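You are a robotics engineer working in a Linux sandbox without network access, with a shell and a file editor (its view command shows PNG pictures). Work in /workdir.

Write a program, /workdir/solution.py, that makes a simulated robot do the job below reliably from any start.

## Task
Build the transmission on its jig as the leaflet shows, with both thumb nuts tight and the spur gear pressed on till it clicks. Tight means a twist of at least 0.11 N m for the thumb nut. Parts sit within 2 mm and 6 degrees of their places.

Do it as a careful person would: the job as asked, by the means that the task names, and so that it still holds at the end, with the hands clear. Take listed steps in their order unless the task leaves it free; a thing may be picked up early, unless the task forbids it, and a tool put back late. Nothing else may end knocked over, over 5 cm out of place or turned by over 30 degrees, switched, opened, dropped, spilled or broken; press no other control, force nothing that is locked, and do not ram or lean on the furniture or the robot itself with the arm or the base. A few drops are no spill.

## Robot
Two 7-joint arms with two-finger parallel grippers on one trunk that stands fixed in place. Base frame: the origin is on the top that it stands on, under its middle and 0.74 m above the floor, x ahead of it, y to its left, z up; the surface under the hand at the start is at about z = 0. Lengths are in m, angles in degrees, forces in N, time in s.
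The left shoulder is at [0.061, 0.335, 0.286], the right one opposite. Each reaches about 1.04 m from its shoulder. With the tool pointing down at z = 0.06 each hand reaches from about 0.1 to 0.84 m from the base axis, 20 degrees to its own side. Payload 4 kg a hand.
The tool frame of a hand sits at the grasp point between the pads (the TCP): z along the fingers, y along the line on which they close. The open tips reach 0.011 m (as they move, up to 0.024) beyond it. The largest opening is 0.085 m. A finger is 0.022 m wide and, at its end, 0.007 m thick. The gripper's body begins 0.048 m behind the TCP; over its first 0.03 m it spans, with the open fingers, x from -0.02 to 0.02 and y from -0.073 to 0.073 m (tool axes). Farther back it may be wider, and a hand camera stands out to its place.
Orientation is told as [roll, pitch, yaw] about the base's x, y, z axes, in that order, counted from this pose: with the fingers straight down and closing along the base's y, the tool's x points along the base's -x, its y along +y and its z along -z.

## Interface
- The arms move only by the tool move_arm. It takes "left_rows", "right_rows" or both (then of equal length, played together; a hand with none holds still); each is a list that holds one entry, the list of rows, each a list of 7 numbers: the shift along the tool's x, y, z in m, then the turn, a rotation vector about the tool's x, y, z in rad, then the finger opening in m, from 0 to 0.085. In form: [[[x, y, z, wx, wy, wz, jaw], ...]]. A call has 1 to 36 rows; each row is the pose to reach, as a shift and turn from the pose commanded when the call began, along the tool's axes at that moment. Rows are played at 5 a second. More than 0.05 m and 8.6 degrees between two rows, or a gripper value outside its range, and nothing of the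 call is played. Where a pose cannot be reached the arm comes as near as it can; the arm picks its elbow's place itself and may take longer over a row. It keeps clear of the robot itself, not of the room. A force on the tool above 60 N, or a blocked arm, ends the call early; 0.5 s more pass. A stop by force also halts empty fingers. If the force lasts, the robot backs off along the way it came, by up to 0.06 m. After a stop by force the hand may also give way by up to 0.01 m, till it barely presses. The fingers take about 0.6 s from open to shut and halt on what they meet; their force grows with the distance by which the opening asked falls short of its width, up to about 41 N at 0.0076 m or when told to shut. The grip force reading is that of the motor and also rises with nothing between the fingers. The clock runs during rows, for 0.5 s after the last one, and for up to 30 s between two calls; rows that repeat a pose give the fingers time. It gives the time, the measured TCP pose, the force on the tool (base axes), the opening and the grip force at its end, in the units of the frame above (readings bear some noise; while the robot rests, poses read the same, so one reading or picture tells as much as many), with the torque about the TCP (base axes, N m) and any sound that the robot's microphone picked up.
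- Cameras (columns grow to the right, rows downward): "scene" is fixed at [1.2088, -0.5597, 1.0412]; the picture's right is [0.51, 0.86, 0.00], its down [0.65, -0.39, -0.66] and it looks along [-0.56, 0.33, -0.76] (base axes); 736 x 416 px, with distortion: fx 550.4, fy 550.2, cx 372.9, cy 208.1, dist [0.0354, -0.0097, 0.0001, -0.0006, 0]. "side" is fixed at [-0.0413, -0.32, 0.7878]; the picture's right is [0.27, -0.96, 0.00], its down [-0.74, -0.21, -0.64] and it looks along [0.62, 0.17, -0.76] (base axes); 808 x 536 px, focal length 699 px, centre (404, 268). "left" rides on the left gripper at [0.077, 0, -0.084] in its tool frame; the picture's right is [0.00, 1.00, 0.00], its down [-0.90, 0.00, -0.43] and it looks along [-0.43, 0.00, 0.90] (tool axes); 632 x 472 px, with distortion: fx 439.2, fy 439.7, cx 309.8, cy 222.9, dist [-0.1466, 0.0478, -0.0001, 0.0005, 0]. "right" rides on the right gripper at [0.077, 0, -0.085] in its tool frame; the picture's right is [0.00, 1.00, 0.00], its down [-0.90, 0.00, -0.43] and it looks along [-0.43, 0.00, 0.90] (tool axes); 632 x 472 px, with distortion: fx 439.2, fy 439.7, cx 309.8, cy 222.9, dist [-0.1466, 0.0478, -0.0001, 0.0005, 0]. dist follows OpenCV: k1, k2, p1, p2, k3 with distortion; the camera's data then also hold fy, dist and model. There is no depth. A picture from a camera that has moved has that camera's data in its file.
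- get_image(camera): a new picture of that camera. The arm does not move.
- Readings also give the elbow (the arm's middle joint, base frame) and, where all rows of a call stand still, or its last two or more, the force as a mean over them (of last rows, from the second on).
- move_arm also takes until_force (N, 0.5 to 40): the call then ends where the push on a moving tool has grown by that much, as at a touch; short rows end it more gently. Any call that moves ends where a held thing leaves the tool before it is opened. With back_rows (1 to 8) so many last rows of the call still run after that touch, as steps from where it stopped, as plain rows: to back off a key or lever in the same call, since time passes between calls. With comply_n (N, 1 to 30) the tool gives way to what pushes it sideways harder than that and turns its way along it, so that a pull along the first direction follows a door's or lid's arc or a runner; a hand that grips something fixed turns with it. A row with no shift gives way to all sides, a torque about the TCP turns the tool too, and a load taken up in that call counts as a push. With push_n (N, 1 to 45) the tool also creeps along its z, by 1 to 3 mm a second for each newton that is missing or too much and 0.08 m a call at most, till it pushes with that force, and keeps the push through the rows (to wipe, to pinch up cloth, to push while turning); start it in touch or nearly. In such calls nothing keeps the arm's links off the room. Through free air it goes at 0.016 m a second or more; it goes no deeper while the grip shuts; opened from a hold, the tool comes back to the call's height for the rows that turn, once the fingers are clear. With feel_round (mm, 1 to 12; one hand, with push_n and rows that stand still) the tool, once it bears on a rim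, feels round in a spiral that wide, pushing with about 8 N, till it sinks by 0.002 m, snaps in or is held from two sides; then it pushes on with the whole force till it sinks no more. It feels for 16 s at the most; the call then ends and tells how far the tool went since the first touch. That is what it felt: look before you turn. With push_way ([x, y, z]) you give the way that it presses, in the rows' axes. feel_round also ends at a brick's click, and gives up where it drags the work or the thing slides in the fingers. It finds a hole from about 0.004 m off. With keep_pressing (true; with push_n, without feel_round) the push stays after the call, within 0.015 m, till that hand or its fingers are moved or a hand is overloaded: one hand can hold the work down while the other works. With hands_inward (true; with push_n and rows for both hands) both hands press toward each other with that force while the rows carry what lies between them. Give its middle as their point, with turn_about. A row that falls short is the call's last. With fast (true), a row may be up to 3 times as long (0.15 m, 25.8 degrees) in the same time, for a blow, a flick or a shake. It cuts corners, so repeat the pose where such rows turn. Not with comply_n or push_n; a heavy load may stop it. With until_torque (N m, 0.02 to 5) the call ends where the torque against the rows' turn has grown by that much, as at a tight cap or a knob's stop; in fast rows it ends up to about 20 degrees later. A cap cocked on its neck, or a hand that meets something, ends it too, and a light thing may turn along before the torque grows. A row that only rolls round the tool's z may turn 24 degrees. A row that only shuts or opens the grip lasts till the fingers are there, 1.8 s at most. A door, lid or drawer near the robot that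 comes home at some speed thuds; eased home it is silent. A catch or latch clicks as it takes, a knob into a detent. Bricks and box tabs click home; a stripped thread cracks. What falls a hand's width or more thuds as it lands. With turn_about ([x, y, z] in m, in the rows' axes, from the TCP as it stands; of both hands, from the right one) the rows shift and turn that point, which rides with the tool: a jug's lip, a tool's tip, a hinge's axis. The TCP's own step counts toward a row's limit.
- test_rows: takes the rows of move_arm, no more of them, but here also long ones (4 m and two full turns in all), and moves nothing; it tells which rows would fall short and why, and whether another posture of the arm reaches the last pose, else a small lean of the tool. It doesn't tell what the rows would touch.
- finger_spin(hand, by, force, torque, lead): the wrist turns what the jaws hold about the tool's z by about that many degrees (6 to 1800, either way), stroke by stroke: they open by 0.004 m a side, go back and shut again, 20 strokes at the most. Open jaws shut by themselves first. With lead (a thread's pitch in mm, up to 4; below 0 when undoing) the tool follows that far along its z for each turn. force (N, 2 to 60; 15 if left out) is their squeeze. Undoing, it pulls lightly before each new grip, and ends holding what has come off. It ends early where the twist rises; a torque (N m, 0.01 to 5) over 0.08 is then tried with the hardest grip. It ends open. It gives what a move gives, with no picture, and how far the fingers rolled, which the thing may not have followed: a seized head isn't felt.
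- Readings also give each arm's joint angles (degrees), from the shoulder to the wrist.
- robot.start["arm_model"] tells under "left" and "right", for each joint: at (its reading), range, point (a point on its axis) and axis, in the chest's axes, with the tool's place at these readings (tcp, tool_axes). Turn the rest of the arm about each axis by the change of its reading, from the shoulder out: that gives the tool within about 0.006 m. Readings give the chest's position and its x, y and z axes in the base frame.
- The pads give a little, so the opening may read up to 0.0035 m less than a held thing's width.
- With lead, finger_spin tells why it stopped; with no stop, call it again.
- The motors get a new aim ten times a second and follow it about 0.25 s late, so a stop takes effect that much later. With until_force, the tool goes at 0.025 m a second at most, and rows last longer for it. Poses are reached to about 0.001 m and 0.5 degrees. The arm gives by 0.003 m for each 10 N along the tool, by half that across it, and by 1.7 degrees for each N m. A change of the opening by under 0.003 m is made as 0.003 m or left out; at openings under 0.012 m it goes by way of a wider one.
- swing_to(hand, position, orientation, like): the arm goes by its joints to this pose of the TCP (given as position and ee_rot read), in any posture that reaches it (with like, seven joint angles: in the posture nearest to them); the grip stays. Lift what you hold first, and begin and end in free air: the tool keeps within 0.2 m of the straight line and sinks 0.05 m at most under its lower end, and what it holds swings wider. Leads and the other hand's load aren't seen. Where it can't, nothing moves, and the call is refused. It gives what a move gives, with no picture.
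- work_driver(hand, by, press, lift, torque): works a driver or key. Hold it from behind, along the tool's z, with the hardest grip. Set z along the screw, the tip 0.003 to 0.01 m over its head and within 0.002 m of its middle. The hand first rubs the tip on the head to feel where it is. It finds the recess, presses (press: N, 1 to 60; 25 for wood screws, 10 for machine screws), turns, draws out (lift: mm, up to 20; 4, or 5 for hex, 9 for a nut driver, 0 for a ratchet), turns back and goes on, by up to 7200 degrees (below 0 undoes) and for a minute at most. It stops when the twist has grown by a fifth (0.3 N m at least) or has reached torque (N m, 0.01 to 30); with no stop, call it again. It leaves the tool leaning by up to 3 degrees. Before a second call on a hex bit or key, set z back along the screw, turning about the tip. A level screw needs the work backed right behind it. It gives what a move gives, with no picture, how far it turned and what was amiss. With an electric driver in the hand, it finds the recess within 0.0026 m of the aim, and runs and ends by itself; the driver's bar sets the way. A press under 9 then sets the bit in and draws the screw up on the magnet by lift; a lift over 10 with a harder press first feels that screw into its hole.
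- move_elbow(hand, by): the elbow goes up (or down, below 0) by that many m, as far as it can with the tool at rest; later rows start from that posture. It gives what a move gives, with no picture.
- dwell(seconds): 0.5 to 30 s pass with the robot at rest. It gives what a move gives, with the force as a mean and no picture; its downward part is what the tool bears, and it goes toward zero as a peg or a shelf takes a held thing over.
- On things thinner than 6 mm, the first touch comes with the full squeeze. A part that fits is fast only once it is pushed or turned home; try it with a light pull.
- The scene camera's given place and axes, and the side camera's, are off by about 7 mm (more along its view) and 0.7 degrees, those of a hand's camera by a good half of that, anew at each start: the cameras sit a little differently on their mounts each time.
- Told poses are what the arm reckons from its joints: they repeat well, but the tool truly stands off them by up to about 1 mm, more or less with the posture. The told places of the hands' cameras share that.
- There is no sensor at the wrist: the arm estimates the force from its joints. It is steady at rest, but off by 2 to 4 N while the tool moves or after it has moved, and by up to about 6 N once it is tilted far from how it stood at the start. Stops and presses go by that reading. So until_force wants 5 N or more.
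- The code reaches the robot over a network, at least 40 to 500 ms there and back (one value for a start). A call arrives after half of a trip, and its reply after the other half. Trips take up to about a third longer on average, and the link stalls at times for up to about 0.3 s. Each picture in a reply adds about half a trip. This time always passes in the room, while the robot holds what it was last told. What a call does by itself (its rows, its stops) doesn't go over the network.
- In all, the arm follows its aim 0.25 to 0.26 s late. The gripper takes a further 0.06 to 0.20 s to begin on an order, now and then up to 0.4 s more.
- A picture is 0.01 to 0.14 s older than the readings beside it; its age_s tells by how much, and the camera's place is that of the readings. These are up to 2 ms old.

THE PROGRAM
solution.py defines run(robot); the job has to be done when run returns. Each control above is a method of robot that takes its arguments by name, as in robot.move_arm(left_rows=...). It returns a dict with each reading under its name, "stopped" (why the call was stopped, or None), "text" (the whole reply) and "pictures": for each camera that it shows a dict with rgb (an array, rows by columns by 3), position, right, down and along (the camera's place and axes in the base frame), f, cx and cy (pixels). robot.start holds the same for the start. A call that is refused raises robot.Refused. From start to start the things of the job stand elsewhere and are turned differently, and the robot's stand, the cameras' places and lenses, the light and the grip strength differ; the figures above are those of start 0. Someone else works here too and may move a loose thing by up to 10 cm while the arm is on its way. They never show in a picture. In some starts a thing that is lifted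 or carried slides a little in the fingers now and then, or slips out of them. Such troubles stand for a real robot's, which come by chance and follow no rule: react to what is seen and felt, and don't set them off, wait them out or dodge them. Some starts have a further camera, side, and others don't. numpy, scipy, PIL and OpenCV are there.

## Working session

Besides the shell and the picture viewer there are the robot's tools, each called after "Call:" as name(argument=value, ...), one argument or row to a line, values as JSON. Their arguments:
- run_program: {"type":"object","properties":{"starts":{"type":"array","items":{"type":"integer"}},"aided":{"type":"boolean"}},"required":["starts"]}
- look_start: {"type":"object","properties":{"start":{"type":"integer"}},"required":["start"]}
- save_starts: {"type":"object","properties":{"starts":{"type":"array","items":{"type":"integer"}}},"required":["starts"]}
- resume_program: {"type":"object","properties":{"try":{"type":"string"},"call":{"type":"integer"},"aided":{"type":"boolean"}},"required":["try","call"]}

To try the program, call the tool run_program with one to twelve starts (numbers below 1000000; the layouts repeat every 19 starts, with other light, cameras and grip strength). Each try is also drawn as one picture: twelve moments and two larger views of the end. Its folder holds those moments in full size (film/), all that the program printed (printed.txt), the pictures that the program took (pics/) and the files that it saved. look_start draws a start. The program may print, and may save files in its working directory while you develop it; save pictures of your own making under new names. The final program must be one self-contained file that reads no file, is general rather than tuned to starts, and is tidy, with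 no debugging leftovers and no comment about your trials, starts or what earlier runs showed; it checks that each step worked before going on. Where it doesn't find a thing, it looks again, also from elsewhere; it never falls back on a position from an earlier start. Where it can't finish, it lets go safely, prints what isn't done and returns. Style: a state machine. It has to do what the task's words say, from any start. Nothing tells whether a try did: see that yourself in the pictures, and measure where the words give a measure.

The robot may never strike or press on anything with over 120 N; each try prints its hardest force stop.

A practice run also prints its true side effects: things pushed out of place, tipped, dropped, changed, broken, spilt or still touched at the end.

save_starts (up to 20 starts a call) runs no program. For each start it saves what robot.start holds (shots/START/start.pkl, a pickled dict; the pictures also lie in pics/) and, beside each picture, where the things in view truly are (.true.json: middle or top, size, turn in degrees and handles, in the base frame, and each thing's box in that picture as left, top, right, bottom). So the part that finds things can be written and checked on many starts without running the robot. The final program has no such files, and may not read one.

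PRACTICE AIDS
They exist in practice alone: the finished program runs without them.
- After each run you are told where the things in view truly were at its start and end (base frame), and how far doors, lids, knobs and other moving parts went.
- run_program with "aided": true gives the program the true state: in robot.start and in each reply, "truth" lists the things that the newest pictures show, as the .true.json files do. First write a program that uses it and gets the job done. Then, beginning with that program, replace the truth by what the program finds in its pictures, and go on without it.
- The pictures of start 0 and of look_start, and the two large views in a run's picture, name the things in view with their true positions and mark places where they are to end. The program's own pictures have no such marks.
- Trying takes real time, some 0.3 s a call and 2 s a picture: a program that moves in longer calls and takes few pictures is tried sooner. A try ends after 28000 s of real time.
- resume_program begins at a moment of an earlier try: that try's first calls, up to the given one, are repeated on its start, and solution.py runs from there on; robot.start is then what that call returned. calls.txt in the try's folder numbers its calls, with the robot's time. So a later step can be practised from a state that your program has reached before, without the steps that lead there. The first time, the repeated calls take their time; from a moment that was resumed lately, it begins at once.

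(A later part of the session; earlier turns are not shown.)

```bash
cd /workdir && cat src/e_scene.py src/f_plan.py
```

```text
# ---------------------------------------------------------------- finding things

CELL = 4.0
GRID = np.stack(np.meshgrid(np.arange(110, 1010, CELL), np.arange(-364, 260, CELL), [0.0]), -1)[:, :, 0]
LEAFLET_SLOPE = 63.0
SURE = 0.55
WIDE_REACHES = (12, 9, 7, 5, 4, 3, 2.5, 2)

# The tilts in which a thing comes to rest, and the yaws in which it looks different.
TILTS = {BEARING: (0, 90), DIFFERENTIAL: (0, 41, 128), IDLER: (0, 49, 127), TOP_SHAFT: (0, 96),
         COVER: (0,), NUT: (0, 90), SPUR: (0,), BLOCK: (0,), JIG: (0,)}
YAWS = {JIG: range(0, 360, 10), COVER: range(0, 360, 10), BLOCK: range(0, 180, 6)}


def square(half, step, axes=np.eye(3)[:2]):
    ticks = np.arange(-half, half + 0.01, step)
    return np.stack(np.meshgrid(ticks, ticks), -1).reshape(-1, 2) @ axes


def resting(shape, axes, spot):
    """The thing turned by axes, with its middle over a spot and its lowest point at the spot's height."""
    middle = axes @ shape.centre
    return Thing(shape, frame(spot - [middle[0], middle[1], (shape.hull @ axes[2]).min()], axes))


def from_above(views, paint, heights, known=()):
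    """For each cell of the grid, the share of the pictures that show a paint at its height."""
    points = GRID + np.asarray(heights)[..., None] * UP
    found, seen = np.zeros((2,) + GRID.shape[:2])
    for view in views:
        uv = view.project(points)
        hulls = [carry(thing.pose, thing.shape.hull) for thing in known]
        weight = sample(view.without(view.clear(), [hull[hull[:, 2] > -2] for hull in hulls]), uv)
        found, seen = found + weight * sample(view.paint(paint), uv), seen + weight
    return found / np.maximum(seen, 0.5)


def calibrate(jig, views):
    """Finds the camera's error on its mount, and the jig, from pictures taken round the jig."""
    camera, sights = views[0].camera, []
    for view in views:
        starts = []
        for nearer, yaw in product((-8, 0, 8), (-6, -3, 0, 3, 6)):
            start = Thing(JIG, frame(nearer * unit(view.eye - jig.centre)) @ jig.pose @ flat(yaw=yaw))
            shifts = square(18, 1.5)
            scores = likeness(start, shifts, [view])[0]
            starts.append((scores.max(), Thing(JIG, frame(shifts[scores.argmax()]) @ start.pose)))
        tries = [align(start, [view], [8, 8, 8, 0.7, 0.7, 2], reaches=(6, 5, 4, 3, 2.5, 2, 2))
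                 for _, start in sorted(starts, key=lambda s: -s[0])[:3]]
        seen, match = max(tries, key=lambda t: t[1])
        if match > 0.65:
            sights.append((view.told, carry(inverse(view.pose) @ seen.pose, JIG.points[::10])))
    if len(sights) < 3:
        raise Trouble("the jig shows in too few pictures")

    def misfit(x):
        points = carry(flat(x[6], x[7], 0, x[8]), JIG.points[::10])
        apart = np.ravel([carry(told @ nudge(x), seen) - points for told, seen in sights])
        return np.r_[apart / np.sqrt(len(points)) / 0.3, x[:6] / [3, 3, 6, 0.4, 0.4, 0.4]]

    x = least_squares(misfit, np.r_[np.zeros(6), jig.pose[:2, 3], heading(jig.pose[:3, 0])]).x
    camera.error = nudge(x)
    LOG.append(('calibrated', x, len(sights), np.sqrt((misfit(x)[:-6] ** 2).sum() / len(sights)) * 0.3))
    return Thing(JIG, flat(x[6], x[7], 0, x[8]))


def find_leaflet(views):
    """The leaflet, from the line along which its paper meets the table."""
    paper = from_above(views, "paper", 2.0).astype(np.float32)
    paper[GRID[..., 1] < 0] = 0
    best = (0.3, None)
    for yaw in np.arange(-40, 40.1, 1.0):
        turned = carry(flat(560, 120, 0, yaw), GRID - [560, -50, 0])
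        strip = cv2.blur(sample(paper, (turned - GRID[0, 0])[..., :2] / CELL), (int(420 / CELL), 2),
                         borderType=cv2.BORDER_CONSTANT)
        step = strip[2:] - strip[:-2]
        row, column = np.unravel_index(step.argmax(), step.shape)
        if step[row, column] > best[0]:
            foot = (turned[row, column] + turned[row + 1, column]) / 2
            best = step[row, column], flat(*foot, yaw) @ frame(axes=turn([LEAFLET_SLOPE, 0, 0]))
    return None if best[1] is None else Thing(LEAFLET, best[1])


class Scene:
    """What is known to stand on the table."""

    def __init__(self):
        self.things = []

    def near(self, point, reach, but=()):
        return [t for t in self.things if t not in but and np.linalg.norm(t.centre - point) < reach + t.shape.radius]

    def floor(self, points):
        """The height of what lies under points."""
        height = np.zeros(points.shape[:-1])
        for thing in self.things:
            if thing.shape in (JIG, BLOCK, COVER) and thing.tilt < 5:
                for level in sorted({s.z0 if s.hole else s.z1 for s in thing.shape.solids}):
                    z = thing.pose[2, 3] + level
                    under = thing.distance(points * [1, 1, 0] + (z - 0.7) * UP) < 0
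                    height = np.where(under, np.maximum(height, z), height)
        return height

    def seeds(self, shape, views, known):
        """The spots that most look like the shape's paint, leaving out what shows the known things."""
        paint = shape.paints[0]
        lift = shape.spots[shape.paints == paint, 2].mean()
        found = from_above(views, paint, self.floor(GRID) + lift, known)
        size = 0.45 * shape.radius / CELL
        found = cv2.GaussianBlur(found, (0, 0), size) - 0.6 * cv2.GaussianBlur(found, (0, 0), 3 * size)
        seeds = []
        while len(seeds) < (2 if shape in YAWS else 8) and found.max() > 0.02:
            seeds.append(GRID[np.unravel_index(found.argmax(), found.shape)])
            found[np.abs(GRID - seeds[-1]).max(-1) < max(17, shape.radius / 2)] = 0
        return seeds

    def settle(self, thing, views, but=(), painted=True):
        """Fits a resting thing to the pictures; gives it and how sure that is."""
        others = self.near(thing.centre, 80, but)
        large = thing.shape in YAWS
        spread = [6, 6, 0.2, 0.15, 0.15, 6 if large else 0.01] if thing.tilt < 3 else [6, 6, 1, 6, 6, 8]
        thing, match = align(thing, views, spread, others, reaches=WIDE_REACHES if large else (5, 4, 3, 2.5, 2, 2))
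        return thing, sureness(thing, match, views, others, painted)

    def guesses(self, shape, tilt, seed, views):
        """The likeliest pose round a seed for each level and yaw, with its score."""
        shifts = square(max(12, shape.radius // 4), 1.5 if shape.radius < 40 else 3)
        others = self.near(seed, 80)
        levels = self.floor(seed + shifts)
        for level in np.unique(levels):
            if np.mean(levels == level) > 0.08:
                for yaw in range(0, 360, 15) if tilt else YAWS.get(shape, [0]):
                    thing = resting(shape, turn(UP * yaw) @ turn([0, tilt, 0]), seed + level * UP)
                    edges, paints = likeness(thing, shifts, views, others)
                    scores = (2 * edges + paints) - (levels != level)
                    yield scores.max(), Thing(shape, frame(shifts[scores.argmax()]) @ thing.pose)

    def find_at(self, shape, views, seeds):
        """The best match for the shape round the seeds that is no known thing, and how sure it is."""
        best = None, 0.0
        for tilt in TILTS[shape]:
            guesses = []
            for seed in seeds[:3] if tilt else seeds:
                showing = [v for v in views if v.shows(np.array([seed + shape.centre[2] * UP]))[0]]
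                showing.sort(key=lambda v: -v.scale(seed))
                guesses += [(*g, showing[:5]) for g in self.guesses(shape, tilt, seed, showing[:2 if tilt else 4])]
            for _, guess, showing in sorted(guesses, key=lambda g: -g[0])[:4]:
                thing, sure = self.settle(guess, showing)
                sure *= 1 - tilt / 800
                overlap = min([t.distance(carry(thing.pose, shape.hull)).min() for t in self.things], default=0)
                twin = any(t.shape is shape and np.linalg.norm(t.centre - thing.centre) < 8 for t in self.things)
                if overlap > -3 and not twin and sure > best[1]:
                    best = thing, sure
            if best[1] > 0.75:
                break
        return best

    def find(self, shape, views):
        """Looks for the shape on the bare table, then beside the known things, then on them."""
        spots = GRID[::5, ::5].reshape(-1, 3)
        best = None, 0.0
        for seeds in (self.seeds(shape, views, self.things),
                      self.seeds(shape, views, [t for t in self.things if t.shape is LEAFLET]),
                      [] if shape in YAWS else list(spots[self.floor(spots) > 0])):
            if best[1] < SURE:
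                best = max(best, self.find_at(shape, views, seeds), key=lambda found: found[1])
        return best


# ---------------------------------------------------------------- planning

CAMERA_AHEAD = np.diag([1.0, -1.0, -1.0])
STAND_OFF = 60.0
LEANS = (0, -10, 10, -20, 20, -28, 28, -35, 35, -41, 41, -47, 47, -53, 53)
POST = Shape("post", [Solid(65, 0, 450)])
ROBOT_POSTS = [Thing(POST, flat(x, y)) for x, y in ((0, 0), (60, -335), (60, 335))]


@dataclass
class Pinch:
    """Where the pads can pinch a shape; fits tells whether it can go into its seat from there."""
    width: float
    tip_heights: tuple
    spins: tuple = tuple(range(0, 360, 15))
    x: float = 0.0
    y: float = 0.0
    fits: bool = True


PINCHES = {
    BEARING: [Pinch(27.5, (3.2, 4.4))],
    DIFFERENTIAL: [Pinch(11.1, (36, 40, 45, 49))],
    IDLER: [Pinch(8.0, (29.3, 31.5, 34))],
    TOP_SHAFT: [Pinch(9.9, (31, 35, 39, 41.5))],
    COVER: [Pinch(64.9, (2.5, 5, 8), (0, -10, 10)),
            Pinch(64.9, (2.5, 5, 8), (180, 170, 190), fits=False),
            *[Pinch(17.0, (2.5, 5, 8), (90, 270), STUD_X, y, False) for y in (-37, 37)]],
    NUT: [Pinch(18.6, (4, 6, 8.5))],
    SPUR: [Pinch(17.7, (7, 9, 11))],
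}


@dataclass
class Grasp:
    tool: np.ndarray
    width: float
    jaw: float
    fits: bool
    cost: float

    @property
    def stand_off(self):
        return self.tool @ frame((0, 0, -STAND_OFF))


def clearance(points, things, most=25.0):
    """How near the points come to the things."""
    points = points.reshape(-1, 3)
    for thing in things:
        near = points[np.sum((points - thing.centre) ** 2, -1) < (thing.shape.radius + most) ** 2]
        most = min(most, thing.distance(near).min(initial=most))
    return most


def swept(points, way, step=5.0):
    """The points at steps along a straight way."""
    return points + np.linspace(0, 1, int(np.linalg.norm(way) / step) + 2)[:, None, None] * way


def turned_by(a, b):
    """The angle between the axes of poses."""
    return np.degrees(np.arccos(np.clip((np.sum(a[..., :3, :3] * b[..., :3, :3], (-1, -2)) - 1) / 2, -1, 1)))


def crowding(room):
    return 1.5 * max(0, 7 - room) ** 2


def grasp_options(part, tool):
    """The grasps of a part that are in reach, with what they cost before looking at what is in the way."""
    for pinch in PINCHES[part.shape]:
        spin, lean, tip, offset = np.array(list(product(pinch.spins, LEANS, pinch.tip_heights, (0, -7, 7)))).T
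        zero = np.zeros_like(tip)
        axes = turn(np.c_[zero, zero, spin]) @ turn(np.c_[zero, lean, zero]) @ CAMERA_AHEAD
        tools = (part.pose @ frame(np.c_[zero + pinch.x, zero + pinch.y, tip], axes)
                 @ frame(np.c_[offset, zero, zero - overhang(pinch.width)]))
        backed = tools @ frame((0, 0, -STAND_OFF))
        fits = pinch.fits & (lean == 0)
        costs = (45 * ~fits + np.abs(lean) / 3 + 1.5 * (tip - tip.min()) + np.abs(offset)
                 + 15 * ~(in_reach(tools, 1) & in_reach(backed, 1)) + 12 * np.abs(tools[:, 2, 1])
                 + 10 * (1 + tools[:, 2, 2]) + turned_by(tools, tool) / 25 + 4 * (part.shape is COVER) * (spin % 90 > 0))
        for k in np.flatnonzero(in_reach(tools) & in_reach(backed) & (tools[:, 2, 2] < -0.5)):
            for spare, extra in ((16, 0), (8, 5)):
                yield Grasp(tools[k], pinch.width, min(OPEN, pinch.width + spare), fits[k], costs[k] + extra)


def best_grasp(part, others, tool, barred):
    """The cheapest grasp at which the hand touches nothing else, or None."""
    best = None
    for grasp in sorted(grasp_options(part, tool), key=lambda g: g.cost):
        if best and best.cost <= grasp.cost:
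            break
        shut = carry(grasp.tool, hand_points(grasp.width + 2.6))
        if shut[:, 2].min() < 1.2 or clearance(shut, [part]) < 1.1 or any(turned_by(grasp.tool, b) < 14 for b in barred):
            continue
        coming = swept(carry(grasp.tool, hand_points(grasp.jaw)), -STAND_OFF * grasp.tool[:3, 2], 8)
        room = min(clearance(shut, others, 7), clearance(coming, others, 7))
        grasp.cost += crowding(room)
        if room > 1 and coming[..., 2].min() > 1.2 and clearance(coming, [part], 2) > 1.1:
            best = min(best or grasp, grasp, key=lambda g: g.cost)
    return best


def between_pads(in_hand, meant, middle):
    """A part's pose in the tool frame once the pads have squared and centred it; meant is the tool on the part."""
    axis = in_hand[:3, 2]
    axes = turn(swing(axis, axis * [1, 0, 1])) @ in_hand[:3, :3]
    return frame(carry(in_hand, meant[None, :3, 3])[0] * [1, 0, 1] + [0, middle, 0] - axes @ meant[:3, 3], axes)


def way_out(part, others):
    """The step aside that lets a part rise freely, and the room that it then has."""
    def room(step):
        return clearance(swept(carry(part.pose, part.shape.hull) + step + 4 * UP, 60 * UP, 3), others, 4)

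    steps = [np.zeros(3)] + [size * turn(UP * yaw)[:, 0] for size in (4, 8) for yaw in range(0, 360, 30)]
    step = max(steps, key=lambda s: room(s) - 0.05 * np.linalg.norm(s))
    return step, room(step)


def viewpoints(point, camera, things):
    """Tool poses in reach from which the camera looks at a point, with the directions it looks in."""
    yaw, lean, side, far = np.array(list(product(range(0, 360, 20), (0, 15, 30, 42), range(0, 360, 45), (190, 240)))).T
    axes = turn(np.c_[lean * np.cos(np.radians(side)), lean * np.sin(np.radians(side)), 0 * lean]) @ turn(np.outer(yaw, UP))
    eyes = frame(axes=axes @ FINGERS_DOWN) @ camera.on_tool
    tools = frame(point - eyes[:, :3, 3] - far[:, None] * eyes[:, :3, 2], axes @ FINGERS_DOWN)
    for k in np.flatnonzero(in_reach(tools, 1) & (eyes[:, 2, 2] < -0.6) & ((lean > 0) | (side == 0))):
        hand = carry(tools[k], hand_points(OPEN))
        if hand[:, 2].min() > 75 and clearance(hand, things) > 20:
            yield tools[k], eyes[k, :3, 2], lean[k] / 3 + far[k] / 5


def routes(arm, goal, body, things):
    """Ways to a tool pose, as rows, along which the body (points in the tool frame) touches nothing."""
    start, end = stance_of(arm.aim), stance_of(goal)
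    ends = carry(np.array([arm.aim, goal]), body)
    room = min(clearance(ends, things), ends[..., 2].min()) - 1.5
    end[5] = start[5] + wrap(end[5] - start[5])
    for height, by_home, extra_turn in product((0, 130, 220), (False, True), (0, -360, 360)):
        last = end + [0, 0, 0, 0, 0, extra_turn]
        high = [np.r_[s[:2], max(s[2], height), s[3:]] for s in (start, last)]
        middle = [np.r_[HOME[:5], (start[5] + last[5]) / 2]] if by_home else []
        stances = [start, high[0], *middle, high[1], last]
        poses = tool_pose(between(stances, 12, 4))
        roll = np.unwrap(np.r_[arm.roll, posture(poses)[3]], period=360)
        if abs(roll[-1]) < 180 and in_reach(poses[3:], -0.5).all():
            points = carry(poses, body)
            if min(clearance(points, things), points[..., 2].min()) > room:
                yield tool_pose(between(stances))
```

```bash
cd /workdir && cat src/g_job.py
```

```text
# ---------------------------------------------------------------- the job

PARKED = (360, 290, 470, 0, 0, 25)
SWEEP = ((260, 270, 20), (350, 270, 0), (520, 270, 0), (660, 260, -5), (760, 240, -22))
SWEEP_LANES = (-80, -210, -10)
ROUND_THE_JIG = ((0, 30), (-100, 15), (-190, 30), (-280, 15))
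PROBES = ((0, 0), (1.8, 0), (-1.8, 0), (0, 1.6), (0, -1.6), (3.6, 0), (-3.6, 0))
GEARS = (DIFFERENTIAL, IDLER, TOP_SHAFT)
NUT_TORQUE = 0.18
MOST_SETBACKS = 10


@dataclass
class Step:
    """One step of the leaflet.

    Heights are those of the part's underside: in its seat, where it can first touch the
    work, and below which it is caught and can be let go. The finger tips press it with
    press_force at most, at press_height and press_x, with the opening press_jaw.
    """
    name: str
    shape: Shape
    x: float
    y: float
    seat: float
    entry: float
    caught: float
    press_force: float = 0.0
    press_height: float = 0.0
    press_jaw: float = 0.0
    press_x: float = 0.0


STEPS = [
    Step("lower bearing", BEARING, 0, 0, 29.0, 34.0, 33.2, 48, 8, 12),
    Step("differential gear", DIFFERENTIAL, 0, 0, 21.5, 37.0, 31.0, 15, 58),
    Step("idler gear", IDLER, IDLER_X, 0, 26.0, 34.0, 30.5, 12, 40),
    Step("top shaft", TOP_SHAFT, TOP_X, 0, 26.3, 34.0, 30.5, 12, 59),
    Step("cover", COVER, 0, 0, 44.0, 78.0, 62.0, 25, 14, 28, STUD_X),
    Step("first thumb nut", NUT, STUD_X, STUD_Y, 58.0, 69.0, 65.0),
    Step("second thumb nut", NUT, STUD_X, -STUD_Y, 58.0, 69.0, 65.0),
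    Step("upper bearing", BEARING, 0, 0, 58.0, 79.5, 77.0, 50, 8, 17),
    Step("spur gear", SPUR, TOP_X, 0, 72.3, 85.3, 80.0, 50, 15),
]


class Job:
    """The state machine: each state does its work and returns the next one."""

    def __init__(self, robot):
        self.robot, self.arm = robot, Arm(robot, "right")
        self.camera = Camera(robot.start["pictures"]["right"], self.arm.pose)
        self.scene, self.jig, self.fitted = Scene(), None, []
        self.todo = list(STEPS)
        self.part = self.grasp = self.in_hand = self.gripped = self.work = self.height = None
        self.barred = []
        self.setbacks = self.searches = self.spin = self.pad_middle = 0

    def run(self):
        state = self.prepare
        while state:
            try:
                state = state()
            except (Trouble, self.robot.Refused) as trouble:
                self.setbacks += 1
                print(f"{self.step.name}: {trouble}")
                state = self.recover if self.setbacks <= MOST_SETBACKS else self.finish
        print("Not done: " + ", ".join(step.name for step in self.todo) if self.todo else "The transmission is built.")

    # -- helpers

    @property
    def step(self):
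        return self.todo[0] if self.todo else STEPS[-1]

    def others(self, part):
        return [thing for thing in self.scene.things + ROBOT_POSTS if thing is not part]

    def look(self):
        self.arm.rest()
        picture = self.robot.get_image(camera="right")["pictures"]["right"]
        return View(self.camera, picture, self.arm.pose, self.arm.gap)

    def body(self, jaw):
        """Points on the hand and on what it holds, in the tool frame."""
        if self.in_hand is None:
            return hand_points(jaw)
        return np.r_[hand_points(self.grasp.width), carry(self.in_hand, self.part.shape.hull)]

    def go_home(self):
        self.arm.call("swing_to", position=list(HOME[:3] / 1000), orientation=[0, 0, 0], like=HOME_JOINTS)

    def travel(self, goal, jaw=None, then=()):
        """Goes to a pose from which the poses in then are in reach; False if there is no way."""
        body = self.body(self.arm.gap if jaw is None else max(jaw, self.arm.gap))
        for rows in islice(routes(self.arm, goal, body, self.scene.things + ROBOT_POSTS), 4):
            if self.arm.can_play(rows, then):
                if not self.arm.play(rows, jaw):
                    raise Trouble("stopped on the way: " + self.arm.why)
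                return True
        return False

    def holds(self):
        return abs(self.arm.gap - self.grasp.width) < 2.0 and "left the tool" not in self.arm.why

    def check_hold(self):
        if not self.holds():
            self.in_hand = None
            raise Trouble(f"not in the fingers, which read {self.arm.gap:.1f} mm")

    def let_go(self, spare):
        self.arm.set_jaw(self.grasp.width + spare)
        self.in_hand = None

    def seat(self, height):
        """The part's pose over its seat."""
        return self.work @ flat(self.step.x, self.step.y, height, self.spin)

    def held_height(self):
        return (self.arm.pose @ self.in_hand)[2, 3] - self.work[2, 3]

    def tool_over_seat(self, tip_height, gap):
        """The tool's pose over the seat, with its finger tips at a height."""
        return self.seat(tip_height + overhang(gap)) @ frame((self.step.press_x, 0, 0), CAMERA_AHEAD)

    def find_work(self, view, hiding):
        """Takes the jig's place from this picture, which makes up for the arm's error in this posture."""
        seen, match = align(self.jig, [view], [1.5, 1.5, 0.4, 0.1, 0.1, 0.3], hiding, reaches=(6, 4, 3, 2.5, 2))
        LOG.append(("jig", (seen.pose - self.jig.pose)[:3, 3], heading(seen.pose[:3, 0]), match))
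        pose = seen.pose if match > 0.5 and np.linalg.norm(seen.centre - self.jig.centre) < 3 else self.jig.pose
        self.work = flat(*pose[:3, 3], heading(pose[:3, 0]))

    def measure_hold(self, view, spread):
        """Fits the held part to the picture; tells whether it matches."""
        shape, axes = self.part.shape, view.tool[:3, :3]
        shifts = np.array(list(product(np.arange(-4, 4.1, 0.5), (-0.5, 0, 0.5), [0])))
        if spread[2] > spread[0]:
            shifts = shifts[:, ::-1]
        guess = likeliest(Thing(shape, view.tool @ self.in_hand), shifts @ axes.T, [view])
        seen, match = align(guess, [view], [*spread, 3 if shape is COVER else 0.01], axes=axes,
                            reaches=WIDE_REACHES if shape is COVER else (4, 3, 2.5, 2, 2))
        LOG.append(("hold", (inverse(view.tool) @ seen.pose - self.in_hand)[:3, 3], angle_between(seen.pose[:3, 2], guess.pose[:3, 2]), match))
        if match > 0.7:
            self.in_hand = inverse(view.tool) @ seen.pose
        return match > 0.7

    def still_held(self, view):
        """Whether the part's place in the fingers is still known, after taking up a slide."""
        slid = slide(Thing(self.part.shape, self.gripped.tool @ self.in_hand), self.gripped, view)
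        LOG.append(("slid", slid))
        if self.part.shape in GEARS:
            return slid < 7
        return slid < 1 or self.measure_hold(view, [0.3, 0.3, 2, 0.3, 3 if self.part.shape is COVER else 1])

    def shows_in_seat(self):
        """Looks for the part on its seat's axis, from two sides if need be; gives it or None."""
        step, others = self.step, [self.jig, *self.fitted]
        shifts = np.array(list(product((-0.6, 0, 0.6), (-0.6, 0, 0.6), np.arange(-0.5, step.entry - step.seat, 0.5))))
        for side in (0, 90):
            self.spin = 0
            part = Thing(step.shape, self.seat(step.seat))
            self.spin = side
            self.travel(self.tool_over_seat(max(part.centre[2] + 75, step.entry + step.press_height + 20), 45), 45)
            view = self.look()
            self.find_work(view, [part, *self.fitted])
            self.spin = 0
            part.pose = self.seat(step.seat)
            seen, match = align(likeliest(part, shifts, [view], others), [view], [0.4, 0.4, 1.5, 1, 1, 0.01], others)
            sure = sureness(seen, match, [view], others)
            LOG.append(("check", seen.centre - part.centre, seen.tilt, match, sure))
            if sure > 0.5:
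                return seen
        return None

    def sweep(self):
        """Pictures along the table, on another lane each time."""
        lane, views = SWEEP_LANES[self.searches % len(SWEEP_LANES)], []
        self.searches += 1
        for x, z, lean in SWEEP:
            if self.travel(tool_pose([x, lane, z, 0, lean, 0]), OPEN):
                views.append(self.look())
        if not views:
            raise Trouble("the arm cannot go over the table")
        return views

    def circle(self):
        """Pictures of the jig from all sides."""
        views = []
        for yaw, slant in ROUND_THE_JIG:
            axes = turn(UP * yaw) @ turn([0, 25.5 - slant, 0]) @ FINGERS_DOWN
            eye = self.camera.on_tool @ [0, 0, 250, 1]
            if self.travel(frame(self.jig.centre - axes @ eye[:3], axes)):
                views.append(self.look())
        return views

    def look_round(self, point):
        """Three pictures of a point from close by, from sides that lie well apart."""
        options, views = list(viewpoints(point, self.camera, self.others(None))), []

        def cost(option):
            apart = min([50] + [angle_between(option[1], view.pose[:3, 2]) for view in views])
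            return option[2] - apart + turned_by(option[0], self.arm.aim) / 25

        for _ in range(min(8, len(options))):
            options.sort(key=cost)
            if len(views) < 3 and self.travel(options.pop(0)[0], OPEN):
                views.append(self.look())
        return views

    def take_stock(self, views):
        """Finds the leaflet, the gear block and the parts that are still to be fitted."""
        leaflet = find_leaflet(views)
        self.scene.things = [self.jig, *self.fitted] + [leaflet] * bool(leaflet)
        for shape in sorted([BLOCK] + [step.shape for step in self.todo], key=lambda s: (s is TOP_SHAFT, -s.radius)):
            thing, sure = self.scene.find(shape, views)
            LOG.append(("stock", shape.name, thing and thing.centre, thing and thing.tilt, sure))
            if sure > 0.4:
                self.scene.things.append(thing)
        self.bare = from_above(views, "table", 0.0) > 0.5
        self.barred = []

    # -- states

    def prepare(self):
        """Parks the left arm and brings the right one into its working posture."""
        Arm(self.robot, "left").move(tool_pose(PARKED))
        joints = self.arm.reading("joint angles")
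        if abs(joints[0]) > 90 or joints[1] < 0:
            self.go_home()
        return self.survey

    def survey(self):
        """Finds the jig, the camera's true place on the hand, and the parts."""
        views = self.sweep()
        hues = np.concatenate([log_colours(view.rgb)[:270:4, ::4, :2] for view in views[:4]])
        self.camera.table_hue = np.median(hues, (0, 1))
        jig, sure = Scene().find(JIG, views)
        if sure < 0.15:
            raise Trouble("the jig is not in sight")
        leaflet = find_leaflet(views)
        self.jig, self.scene.things = jig, [jig] + [leaflet] * bool(leaflet)
        try:
            round_it = self.circle()
            self.jig = calibrate(jig, [max(views, key=lambda v: v.shows(carry(jig.pose, JIG.points)).sum())] + round_it)
        except Trouble:
            self.jig = None
            raise
        self.work = self.jig.pose
        self.take_stock(views + round_it)
        return self.choose

    def search(self):
        """Looks the whole table over again."""
        self.take_stock(self.sweep() + self.circle())
        return self.choose

    def choose(self):
        """Chooses the part for this step and the way to grasp it."""
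        options = []
        for part in self.scene.things:
            if part.shape is self.step.shape and part not in self.fitted:
                grasp = best_grasp(part, self.others(part), self.arm.aim, self.barred)
                if grasp:
                    options.append((grasp.cost + crowding(way_out(part, self.others(part))[1]), part, grasp))
        if not options:
            raise Trouble("no such part is in sight and in reach")
        _, self.part, self.grasp = min(options, key=lambda option: option[0])
        LOG.append(("grasp", stance_of(self.grasp.tool).round(), self.grasp.jaw, self.grasp.fits, self.grasp.cost))
        if self.travel(self.grasp.stand_off, self.grasp.jaw, [self.grasp.tool]):
            return self.inspect
        self.barred.append(self.grasp.tool)
        return self.choose

    def inspect(self):
        """Looks at the part and its neighbours from close by, and corrects the grasp."""
        view, part = self.look(), self.part
        nearby = self.scene.near(part.centre, 45, but=[part])
        seen, sure = self.scene.settle(likeliest(part, square(6, 0.6), [view], nearby), [view], [part], False)
        LOG.append(("seen", seen.centre - part.centre, seen.tilt, sure))
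        if sure < SURE:
            self.scene.things.remove(part)
            seen, sure = self.scene.find_at(part.shape, [view], [part.centre * [1, 1, 0]])
            LOG.append(("refound", seen and seen.centre - part.centre, sure))
            if sure < 0.45:
                raise Trouble("the part is not where it was")
            self.scene.things.append(part)
        part.pose = seen.pose
        for thing in nearby:
            if thing.shape not in (LEAFLET, JIG) and thing not in self.fitted:
                seen, sure = self.scene.settle(thing, [view], but=[thing])
                if sure > 0.7 and np.linalg.norm(seen.centre - thing.centre) < 4:
                    thing.pose = seen.pose
        grasp = best_grasp(part, self.others(part), self.arm.aim, self.barred)
        if not grasp or turned_by(grasp.tool, self.arm.aim) > 8 or np.linalg.norm((grasp.stand_off - self.arm.aim)[:3, 3]) > 10:
            self.setbacks += 0.25
            return self.choose if self.setbacks <= MOST_SETBACKS else self.finish
        self.grasp = grasp
        return self.pick

    def pick(self):
        """Grips the part and lifts it."""
        arm, grasp, part = self.arm, self.grasp, self.part
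        arm.move(grasp.tool @ frame((0, 0, 15 - STAND_OFF)), grasp.jaw, step=10)
        if not arm.move(grasp.tool, step=5, until_force=7):
            self.barred.append(grasp.tool)
            raise Trouble("the fingers met something on the way down: " + arm.why)
        arm.set_jaw(0)
        self.gripped = self.look()
        self.check_hold()
        self.scene.things.remove(part)
        self.in_hand = between_pads(inverse(arm.pose) @ part.pose, inverse(part.pose) @ grasp.tool, self.pad_middle)
        if part.shape not in GEARS and self.measure_hold(self.gripped, [1.5, 1.5, 0.2, 0.2, 0.2]) and part.shape is BEARING:
            self.pad_middle = self.in_hand[1, 3]
        aside = way_out(part, self.others(part))[0]
        rise = [2 * UP, 3 * UP + aside, 20 * UP + aside, 45 * UP + aside, 70 * UP + aside]
        arm.play(frame(rise) @ arm.aim)
        self.check_hold()
        return self.bring if grasp.fits else self.set_down

    def set_down(self):
        """Stands the part upright on a free spot, to take it again with a better grasp."""
        shape, things = self.part.shape, self.scene.things + ROBOT_POSTS
        spots = GRID[::6, ::6][minimum_filter(self.bare, int(2 * shape.radius / CELL) + 6)[::6, ::6]]
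        spots = spots[(spots[:, 0] > 360) & (spots[:, 0] < 700) & (np.abs(spots[:, 1] + 150) < 150)]
        here = (self.arm.aim @ self.in_hand)
        room = np.min([thing.distance(spots[:, None] + np.outer([4, 20, 40], UP)).min(1) for thing in things], 0)
        costs = np.linalg.norm(spots - here[:3, 3], axis=1) / 30 + np.maximum(0, 50 + shape.radius - room)
        for spot, yaw in product(spots[np.argsort(costs)[:12]], sorted(range(-180, 180, 20), key=abs)):
            stood = resting(shape, turn(UP * (yaw + heading(here[:3, 0]))), spot)
            tool = stood.pose @ inverse(self.in_hand)
            over = frame(45 * UP) @ tool
            if (in_reach(np.array([tool, over]), 1).all()
                    and carry(tool, hand_points(self.grasp.width))[:, 2].min() > 1.2
                    and clearance(swept(carry(tool, self.body(0)), 45 * UP), things) > 12
                    and getattr(best_grasp(stood, things, tool, []), "cost", 99) < 15
                    and self.travel(over, then=[tool])):
                break
        else:
            raise Trouble("no free spot to set the part down")
        self.check_hold()
        self.arm.move(frame(5 * UP) @ tool, step=5, until_force=6)
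        list(self.arm.bear_down(tool[:3, 3], 2.5, 1.5))
        self.arm.relax()
        self.check_hold()
        LOG.append(("stood", (self.arm.pose @ self.in_hand)[:3, 3] - stood.pose[:3, 3]))
        self.let_go(12)
        self.scene.things.append(stood)
        self.barred = []
        self.arm.move(self.arm.aim @ frame((0, 0, -STAND_OFF)), step=15)
        return self.choose

    def bring(self):
        """Carries the part over its seat."""
        step, things = self.step, self.scene.things + ROBOT_POSTS
        if step.shape is not COVER:
            self.in_hand = self.in_hand @ flat(yaw=heading(inverse(self.in_hand)[:3, 0]))
        fingers = np.r_[hand_points(self.grasp.width), hand_points(self.grasp.width + 6)]
        for self.spin in (0,) if step.shape is COVER else (0, 30, -30, 60, -60, 90, -90, 180):
            tool = self.seat(step.seat + 4) @ inverse(self.in_hand)
            over = self.seat(step.entry + 45) @ inverse(self.in_hand)
            if clearance(swept(carry(tool, fingers), 40 * UP), things) > 0 and self.travel(over, then=[tool]):
                self.check_hold()
                self.arm.move(self.seat(step.entry + 14) @ inverse(self.in_hand), step=5, until_force=8)
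                return self.offer
        raise Trouble("no way to the seat")

    def offer(self):
        """Measures the part against the jig and lowers it into its seat, feeling round if it lands beside."""
        arm, step = self.arm, self.step
        view = self.look()
        self.check_hold()
        if not self.still_held(view):
            raise Trouble("the part has slid in the fingers")
        self.find_work(view, [Thing(step.shape, view.tool @ self.in_hand), *self.fitted])
        for probe in PROBES:
            tool = self.seat(0) @ flat(*probe) @ inverse(self.in_hand)
            if self.held_height() < step.entry + 4:
                arm.shift((step.entry + 6 - self.held_height()) * UP, step=5)
            for over in (7, 3.5):
                arm.move(frame((step.entry + over) * UP) @ tool, step=3, until_force=8)
            for above, sank in arm.bear_down(tool[:3, 3] + step.seat * UP, 9 if step.shape in (COVER, NUT) else 6):
                if above < 1.2 and sank < 1:
                    break
            self.height = self.held_height()
            arm.relax()
            self.check_hold()
            LOG.append(("height", self.height))
            if self.height < step.caught:
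                break
        else:
            raise Trouble("the part does not go into its seat")
        self.let_go(6 if step.shape is BEARING else 10)
        if step.shape is NUT:
            return self.screw
        arm.shift(35 * UP, step=12)
        return self.press if step.shape in (BEARING, SPUR) or abs(self.height - step.seat) > 1.2 else self.check

    def press(self):
        """Presses the part home with the finger tips."""
        arm, step = self.arm, self.step
        target = self.tool_over_seat(step.seat + step.press_height, step.press_jaw)
        arm.set_jaw(step.press_jaw)
        for over in (14, 7, 4):
            arm.move(frame((self.height - step.seat + over) * UP) @ target, step=8, until_force=8)
        for above, sank in arm.bear_down(target[:3, 3], step.press_force):
            if "snap" in arm.heard if step.shape is SPUR else above < 0.9 and sank < 0.4:
                break
        home = "snap" in arm.heard if step.shape is SPUR else abs(arm.pose[2, 3] - target[2, 3]) < 1.6
        LOG.append(("pressed", (arm.pose - target)[2, 3], arm.force, arm.heard))
        arm.relax()
        arm.shift(35 * UP, step=12)
        if not home:
            raise Trouble("the part does not go home")
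        return self.check

    def screw(self):
        """Runs the nut down and tightens it."""
        arm = self.arm
        for _ in range(6):
            arm.move(self.tool_over_seat(self.height + 4.5, 18.6))
            arm.call("finger_spin", by=1200, force=15, torque=NUT_TORQUE, lead=0.8)
            self.height = arm.pose[2, 3] - self.tool_over_seat(4.5, 18.6)[2, 3]
            LOG.append(("spun", self.height, arm.reply["text"].split("\n")[-1:]))
            if "rose to the torque" in arm.reply["text"]:
                arm.shift(45 * UP, step=15)
                arm.call("move_elbow", by=0.3)
                return self.check
            self.spin = heading((inverse(self.work) @ arm.pose)[:3, 0])
        raise Trouble("the nut does not come tight")

    def check(self):
        """Sees that the part sits in its place."""
        step = self.step
        if not self.shows_in_seat():
            raise Trouble("the part does not show in its place")
        self.fitted.append(Thing(step.shape, self.seat(step.seat)))
        self.scene.things.append(self.fitted[-1])
        self.todo.pop(0)
        self.barred, self.arm.heard, self.setbacks = [], "", 0
        return self.choose if self.todo else self.finish

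    def recover(self):
        """Gets the hand clear; then sets down what it holds, or finds out where the part is."""
        arm = self.arm
        if self.in_hand is not None and not self.holds():
            self.in_hand = None
        if self.in_hand is None:
            arm.set_jaw(arm.gap + 5)
        arm.shift(max(0, 150 - arm.aim[2, 3]) * UP, step=15)
        arm.call("move_elbow", by=0.3)
        if self.in_hand is not None:
            return self.set_down
        if not self.jig:
            return self.survey
        seen = self.shows_in_seat()
        if not seen:
            return self.search
        self.height = seen.pose[2, 3] - self.work[2, 3]
        return self.screw if self.step.shape is NUT else self.press

    def finish(self):
        """Leaves the hand clear of everything."""
        self.arm.shift(max(0, 200 - self.arm.aim[2, 3]) * UP)


def run(robot):
    Job(robot).run()
```

```bash
cd /workdir && cat t_study.py fall.py dev/rec.py dev/drop.py tr2.sh ed.py; ls runs dev
```

```text
from fall import *
import sys,time
for sh in SH.values():
    sh.bodies=[np.r_[s.rim(s.z0,spacing=6.)[0],s.rim(s.z1,spacing=6.)[0]] for s in sh.solids if not s.hole]

def attitudes(shape, step=12):
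    """The axes of a shape for all the ways in which it can lie."""
    spins = range(0, 360, 15) if shape is COVER else [0]
    return [turn(UP * yaw) @ turn([0, tilt, 0]) @ turn(UP * spin)
            for tilt in range(0, 91 if shape is BEARING else 181, step)
            for yaw in np.linspace(0, 360, int(360 * np.sin(np.radians(tilt)) / step) + 1, endpoint=False) for spin in spins]

def fill(view, things, size, origin=0, shrink=1.0):
    mask = np.zeros(size, np.float32)
    for thing in things:
        for body in thing.shape.bodies:
            uv = (view.project(carry(thing.pose, body)) - origin) / shrink
            cv2.fillConvexPoly(mask, cv2.convexHull((16 * uv).astype(np.int32)), 1, shift=4)
    return mask

def evidence(view, shape, known):
    paint=shape.paints[0];size=view.rgb.shape[:2]
    grow=lambda things: cv2.dilate(fill(view, things, size), np.ones((7, 7)))
    other = np.clip(np.linalg.norm(view.colours()[..., :2], axis=-1) / 0.025 - 3.2, -1, 1)
    alike = [t for t in known if t.shape in (LEAFLET, shape) or paint in ('steel','white')]
    own = view.paint(paint) * (1 - grow(alike))
    e = np.where(grow(known) > 0, np.minimum(other, -0.1), other)
    return np.where(own > 0, 1, e).astype(np.float32) * view.clear()

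def outline_fits(shape, views, maps, centre, reach, floor):
    cell = shape.radius / 20
    ticks = np.arange(-reach, reach + 0.01, max(1,cell))
    centres = centre + np.stack(np.meshgrid(ticks, ticks, ticks), -1).reshape(-1, 3)
    frames = []
    half=int(26+1.8*reach/cell)
    for view, image in zip(views, maps):
        shrink, uv = view.scale(centre) * cell, view.project(centre[None])[0]
        grid = uv + shrink * np.stack(np.meshgrid(*[np.arange(-half, half + 1)] * 2), -1)
        frames.append((view, sample(cv2.GaussianBlur(image, (0, 0), shrink / 2), grid), uv - 26 * shrink, shrink,
                       ((view.project(centres) - uv) / shrink + half - 26).reshape(len(ticks)**2,-1,2).astype(np.float32)))
    out=[]
    for axes in attitudes(shape,15 if shape is COVER else 12):
        thing = Thing(shape, frame(centre - axes @ shape.centre, axes))
        scores = sum(sample(cv2.matchTemplate(patch, fill(view, [thing], (53, 53), origin, shrink), cv2.TM_CCORR), at).ravel()
                     for view, patch, origin, shrink, at in frames)
        low=centres[:,2]+((shape.hull-shape.centre)@axes[2]).min()
        scores=scores-1e4*(low<-2)
        k=scores.argmax()
        out.append((scores[k],Thing(shape, frame(centres[k] - centre) @ thing.pose)))
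    return sorted(out,key=lambda o:-o[0])

def study(shape,views,spot,known,dbg=False):
    maps=[evidence(v,shape,known) for v in views]
    centre=spot
    for reach in (24,9):
        fits=outline_fits(shape,views,maps,centre,reach,0);centre=fits[0][1].centre
    top=fits[0][0];others=[t for t in known if np.linalg.norm(t.centre-centre)<90+t.shape.radius]
    shifts=np.array(list(product((-1.6,-.8,0,.8,1.6),repeat=3)))
    ranked=[]
    for score,thing in fits[:30]:
        e,p=likeness(thing,shifts,views,others);k=np.argmax(2*e+p)
        ranked.append((2*e[k]+p[k]+score/top,Thing(shape,frame(shifts[k])@thing.pose)))
    res=[]
    for _,thing in sorted(ranked,key=lambda r:-r[0])[:8]:
        seen,match=align(thing,views,[5,5,5,10,10,10 if shape is COVER else .01],others,axes=thing.pose[:3,:3],reaches=(9,7,5,4,3,2.5,2,2))
        e,p=likeness(seen,np.zeros((1,3)),views,others)
        sil=sum((fill(v,[seen],m.shape)*m).sum()/(v.scale(centre)*shape.radius/20)**2 for v,m in zip(views,maps))/top
        res.append((sureness(seen,match,views,others),sil,e[0],p[0],seen))
    res.sort(key=lambda r:-(r[0]+r[1]+r[2]))
    return res
if __name__=='__main__':
    C=cases();rng=np.random.default_rng(0);ims=[]
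    ks=[int(a) for a in sys.argv[1:]] or [k for k in range(len(C)) if k not in (4,5,6,7,8,9,10,11,12,53)]
    for k in ks:
        views,t=get(C[k]);c=np.array(t['centre'])*1000;shape=C[k][1];t0=time.time()
        res=study(shape,views,np.r_[c[:2]+rng.uniform(-8,8,2),max(15,c[2]-10)],views[0].things)
        s=res[0][-1];alt=[r for r in res if angle_between(r[-1].pose[:3,2],s.pose[:3,2])>8][:1]
        print(k,shape.name[:5],'t',t['tilt'],'got %.1f'%s.tilt,s.centre-c,'%.2f %.2f %.2f %.2f'%res[0][:4],'| alt',*['%.0f %.2f %.2f %.2f'%(r[-1].tilt,*r[:3]) for r in alt],'%.0fs'%(time.time()-t0),'  <<<' if abs(min(s.tilt,180-s.tilt if shape is BEARING else 999)-min(t['tilt'],180-t['tilt'] if shape is BEARING else 999))>3 or np.linalg.norm(s.centre-c)>2 else '',flush=True)
        if len(ks)<13: ims+=[tile(v,s.centre,shape.radius*1.3+8,240,[s],text=str(k)) for v in views]
    if ims: sheet(ims,6)
from core import *
import core,pickle,glob,re,os
np.set_printoptions(suppress=True,precision=1,linewidth=170)
SH={s.name:s for s in (JIG,BLOCK,LEAFLET,BEARING,DIFFERENTIAL,IDLER,TOP_SHAFT,COVER,NUT,SPUR)}
NAMES={TOP_SHAFT:'top shaft',IDLER:'idler gear',DIFFERENTIAL:'differential gear',BEARING:'large ball bearing',COVER:'gear cover',NUT:'thumb nut',SPUR:'spur gear'}
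def load(run,n):
    d=pickle.load(open(f'runs/{run}/v{n:03d}.pkl','rb'))
    cam=Camera.__new__(Camera);cam.on_tool=d['on_tool'];cam.error=d['error'];cam.table_hue=d['hue']
    v=View(cam,d['pic'],d['tool'],d['gap']);v.d=d
    v.things=[Thing(SH[n],p) for n,p in d['things'] if n in SH];v.fitted=[Thing(SH[n],p) for n,p in d['fitted']]
    return v
def cases(pattern='021_*'):
    out=[]
    for r in sorted(glob.glob('runs/'+pattern)):
        L=open(r+'/trace.txt').read().split('\n')
        for i,l in enumerate(L):
            m=re.match(r'    fallen (.*) \[(.*)\]',l)
            if m:
                ns=[]
                for k in L[i+1:]:
                    if k.startswith('    view'): ns.append(int(k.split()[1]))
                    if k.startswith('[') or len(ns)==3: break
                if len(ns)==3: out.append((r[5:],SH[m[1]],np.array(m[2].split(),float),ns))
    return out
def get(case):
    run,shape,c,ns=case;views=[load(run,n) for n in ns]
    ts=[t for t in views[-1].d['truth'] if t['name']==NAMES[shape]]
    t=min(ts,key=lambda t:np.linalg.norm(np.array(t['centre'])*1000-c)) if ts else None
    return views,t
def tile(v,c,half,px,things=(),img=None,text=''):
    uv=v.project(c[None])[0];h=half*v.scale(c)
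    im=(255*(v.rgb/255)**.8).astype(np.uint8) if img is None else img
    im=cv2.resize(cv2.getRectSubPix(im,(int(2*h),int(2*h)),(float(uv[0]),float(uv[1]))),(px,px),interpolation=cv2.INTER_CUBIC)
    if im.ndim==2: im=cv2.cvtColor(im,cv2.COLOR_GRAY2RGB)
    for t in things:
        P,n=v.edges(t,[])
        for p in (v.project(carry(t.pose,P)) if len(P) else []): cv2.circle(im,tuple(np.round((p-uv)*px/int(2*h)+px/2-.5).astype(int)),0 if px<200 else 1,(255,0,255),-1)
    cv2.putText(im,text,(3,12),0,.4,(255,255,0),1);return im
def sheet(ims,cols,out='v/a.png'):
    ims=list(ims)
    while len(ims)%cols: ims.append(ims[0]*0)
    cv2.imwrite(out,np.vstack([np.hstack(ims[i:i+cols]) for i in range(0,len(ims),cols)])[...,::-1])
import pickle as _pk, time as _tm
_job=None;_f=open('trace.txt','w');_n=[0]
def _fmt(v):
    if isinstance(v,np.ndarray): return np.array2string(v,precision=2,suppress_small=True,max_line_width=200)
    if isinstance(v,(float,np.floating)): return f'{v:.2f}'
    if isinstance(v,(tuple,list)): return '('+' '.join(_fmt(x) for x in v)+')'
    return str(v)
class _Log:
    def append(self,e): _f.write('    '+' '.join(_fmt(x) for x in e)+'\n');_f.flush()
LOG=_Log()
class _Robot:
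    def __init__(s,r): s.r=r;s.start=r.start;s.Refused=r.Refused;s.calls=0;s.truth=r.start.get('truth')
    def __getattr__(s,k):
        f=getattr(s.r,k)
        def g(**a):
            s.calls+=1;r=f(**a)
            if r.get('truth'): s.truth=r['truth']
            L=[l for l in r.get('text','').split('\n') if l.startswith(('heard','stopped')) and 'as much as was asked' not in l or 'out of reach' in l or 'fall short' in l]
            if L: LOG.append(('!',s.calls,k,' | '.join(L)[:300]))
            return r
        return g
_SH={x.name:x for x in (JIG,BLOCK,LEAFLET,BEARING,DIFFERENTIAL,IDLER,TOP_SHAFT,COVER,NUT,SPUR,POST)}
_CL={c.__name__:c for c in (Thing,Grasp,Scene,Camera)}
def _pack(o,memo):
    if isinstance(o,Shape): return ('@shape',o.name)
    if isinstance(o,Step): return ('@step',o.name)
    if type(o).__name__ in _CL:
        if id(o) in memo: return ('@ref',id(o))
        memo.add(id(o));return ('@obj',type(o).__name__,id(o),{k:_pack(v,memo) for k,v in vars(o).items()})
    if isinstance(o,View): return ('@obj','View',id(o),dict({k:_pack(v,memo) for k,v in vars(o).items()},maps={},rgb=o.rgb.astype(np.uint8))) if _job.in_hand is not None else None
    if isinstance(o,list): return [_pack(x,memo) for x in o]
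    return o
def _unpack(o,memo):
    if isinstance(o,tuple) and o and isinstance(o[0],str) and o[0][:1]=='@':
        if o[0]=='@shape': return _SH[o[1]]
        if o[0]=='@step': return [x for x in STEPS if x.name==o[1]][0]
        if o[0]=='@ref': return memo[o[1]]
        c=globals()[o[1]];x=memo[o[2]]=c.__new__(c);x.__dict__.update({k:_unpack(v,memo) for k,v in o[3].items()})
        if o[1]=='View': x.rgb=x.rgb.astype(np.float32)
        return x
    if isinstance(o,list): return [_unpack(x,memo) for x in o]
    return o
def _save(job,name):
    memo=set();d={k:_pack(v,memo) for k,v in vars(job).items() if k not in('robot','arm')}
    with open('states.pkl','ab') as f: _pk.dump((job.robot.calls,name,d,job.arm.aim,job.arm.jaw,job.arm.heard),f)
def _restore(job,run,call):
    with open(f'/workdir/runs/{run}/states.pkl','rb') as f:
        while True:
            c,name,d,aim,jaw,heard=_pk.load(f)
            if c==call: break
    memo={};job.__dict__.update({k:_unpack(v,memo) for k,v in d.items()});job.arm.aim,job.arm.jaw,job.arm.heard=aim,jaw,heard;job.robot.calls=call
    return name
def _wrap(name):
    f=getattr(Job,name)
    def g(self):
        _f.write(f"[{self.robot.calls} t{self.arm.reply['time_s']:.0f} c{_tm.process_time():.0f}] {self.step.name}: {name} q{_fmt(self.arm.reading('joint angles').round())}\n");_f.flush();self._state=name;_save(self,name)
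        try: return f(self)
        except Exception as e:
            _f.write(f'    TROUBLE {type(e).__name__} {e}\n');_f.flush();raise
    setattr(Job,name,g)
for _k,_v in list(vars(Job).items()):
    if _k in 'prepare survey search choose inspect pick set_down bring offer press screw check recover finish'.split() or _k in globals().get('MORE_STATES',()): _wrap(_k)
def _look(self):
    self.arm.rest();p=self.robot.get_image(camera='right')['pictures']['right'];v=View(self.camera,p,self.arm.pose,self.arm.gap)
    d=dict(pic=p,tool=self.arm.pose,work=self.work,gap=self.arm.gap,state=self._state,step=self.step.name,error=self.camera.error,on_tool=self.camera.on_tool,hue=self.camera.table_hue,in_hand=self.in_hand,
           things=[(t.shape.name,t.pose) for t in self.scene.things],fitted=[(t.shape.name,t.pose) for t in self.fitted],part=self.part and (self.part.shape.name,self.part.pose),truth=self.robot.truth,call=self.robot.calls)
    _pk.dump(d,open(f'v{_n[0]:03d}.pkl','wb'));LOG.append(('view',_n[0]));_n[0]+=1
    return v
Job.look=_look
def run(robot):
    global _job
    cv2.setNumThreads(1)
    r=_Robot(robot)
    if 'RESUME' in globals():
        if 'right' not in (r.start.get('pictures') or {}): r.start=dict(r.start,pictures=robot.get_image(camera='right')['pictures'])
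        _job=Job(r);_job.prepare=getattr(_job,_restore(_job,*RESUME))
    else: _job=Job(r)
    _job.run()
# practice data: drop every part once, look round it where the truth says it lies
NAMES={TOP_SHAFT:'top shaft',IDLER:'idler gear',DIFFERENTIAL:'differential gear',BEARING:'large ball bearing',COVER:'gear cover',NUT:'thumb nut',SPUR:'spur gear'}
def _drop(self):
    rng=self.__dict__.setdefault('rng',np.random.default_rng(int(self.jig.pose[0,3]*1000)));arm=self.arm
    for _ in range(40):
        near=rng.random()<.35
        p=self.jig.centre[:2]+rng.uniform(-1,1,2)*[95,85] if near else np.array([rng.uniform(300,720),rng.uniform(-270,0)])
        lean=rng.uniform(-1,1,2)*rng.choice([5,35,45])
        goal=tool_pose([*p,rng.uniform(130,160) if near else rng.uniform(80,150),*lean,rng.uniform(-180,180)])
        pts=carry(goal,self.body(0))
        if in_reach(goal[None],1)[0] and pts[:,2].min()>25 and clearance(pts,self.others(None))>15 and self.travel(goal): break
    arm.set_jaw(OPEN);self.in_hand=None;arm.shift(max(0,200-arm.aim[2,3])*UP)
    return _after(self,p)
def _after(self,p):
    self.robot.dwell(seconds=2);self.robot.get_image(camera='scene')
    shape=self.step.shape
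    cs=[np.array(t['centre'])*1000 for t in self.robot.truth if t['name']==NAMES[shape]]
    cs=[c for c in cs if not any(t.shape is shape and np.linalg.norm(t.centre-c)<5 for t in self.scene.things)]
    if cs:
        c=min(cs,key=lambda c:np.linalg.norm(c[:2]-p));LOG.append(('fallen',shape.name,c))
        if c[2]>-10:
            self._state='study';self.look_round(np.r_[c[:2]+self.rng.uniform(-6,6,2),float(self.scene.floor(c))+12])
            self.scene.things.append(Thing(Shape('blob',[Solid(shape.radius,0,c[2]+shape.radius)]),flat(*c[:2])));_SH['blob']=self.scene.things[-1].shape
    self.todo.pop(0);self.barred=[];self.setbacks=0
    if len(self.todo) in (0,5):
        self._state='search';self.searches=0;self.sweep();self.circle()
    return self.choose if self.todo else self.finish
def _recover(self):
    self.__dict__.setdefault('rng',np.random.default_rng(1))
    self.arm.set_jaw(self.arm.gap+10);self.in_hand=None;self.arm.shift(max(0,200-self.arm.aim[2,3])*UP,step=15)
    if self.part in self.scene.things: self.scene.things.remove(self.part)
    return _after(self,self.arm.aim[:2,3])
Job.bring=Job.set_down=_drop;Job.recover=_recover
_save=lambda *a:None
#!/bin/bash
# tr2.sh run step-regex : compact trace of some steps, one line per step attempt
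grep -v "stock\|^    view\|move_elbow" runs/$1/trace.txt | sed 's/ q\[.*//; s/  */ /g; s/\[ /[/g; s/ \]/]/g; s/ c[0-9]*\]/]/' | cut -c1-${W:-150} | awk '/ down /{n++; last=$0; next} {if(n){print " ("n")" last; n=0} print}' | awk '/^\[/{printf "\n%s",$0; next}{printf " |%s",$0}' | grep -E "$2" | head -${N:-40}
def sub(path, old, new):
    path='/workdir/'+path
    s=open(path).read(); assert s.count(old)==1,(path,old,s.count(old)); open(path,'w').write(s.replace(old,new))
def between(path, first, until, new):
    """replace from the line starting with `first` up to (not including) `until`"""
    path='/workdir/'+path
    s=open(path).read(); assert s.count(first)==1,(first,s.count(first)); a=s.index(first); b=s.index(until,a+1)
    open(path,'w').write(s[:a]+new+s[b:])
dev:
collect.py
drop.py
rec.py
t_img.py
t_rows.py
t_settle.py
x1.py
x_base.py

runs:
002_start0
003_start0
004_start9
005_start9
006_start7
007_start7
008_start7
009_start9
010_start0
010_start14
010_start15
010_start8
011_start1
011_start10
011_start11
011_start12
011_start13
011_start2
011_start3
011_start4
011_start5
011_start6
011_start7
011_start9
012_start16
012_start17
012_start18
013_start0
014_start0
014_start7
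014_start9
015_start7
016_start9
017_start0
017_start11
017_start14
017_start15
017_start3
017_start7
017_start8
017_start9
018_start9
019_start9
020_start0
020_start1
020_start10
020_start11
020_start12
020_start15
020_start2
020_start3
020_start4
020_start5
020_start6
020_start9
021_start0
021_start1
021_start12
021_start13
021_start16
021_start17
021_start2
021_start3
021_start4
021_start5
021_start7
021_start8
```

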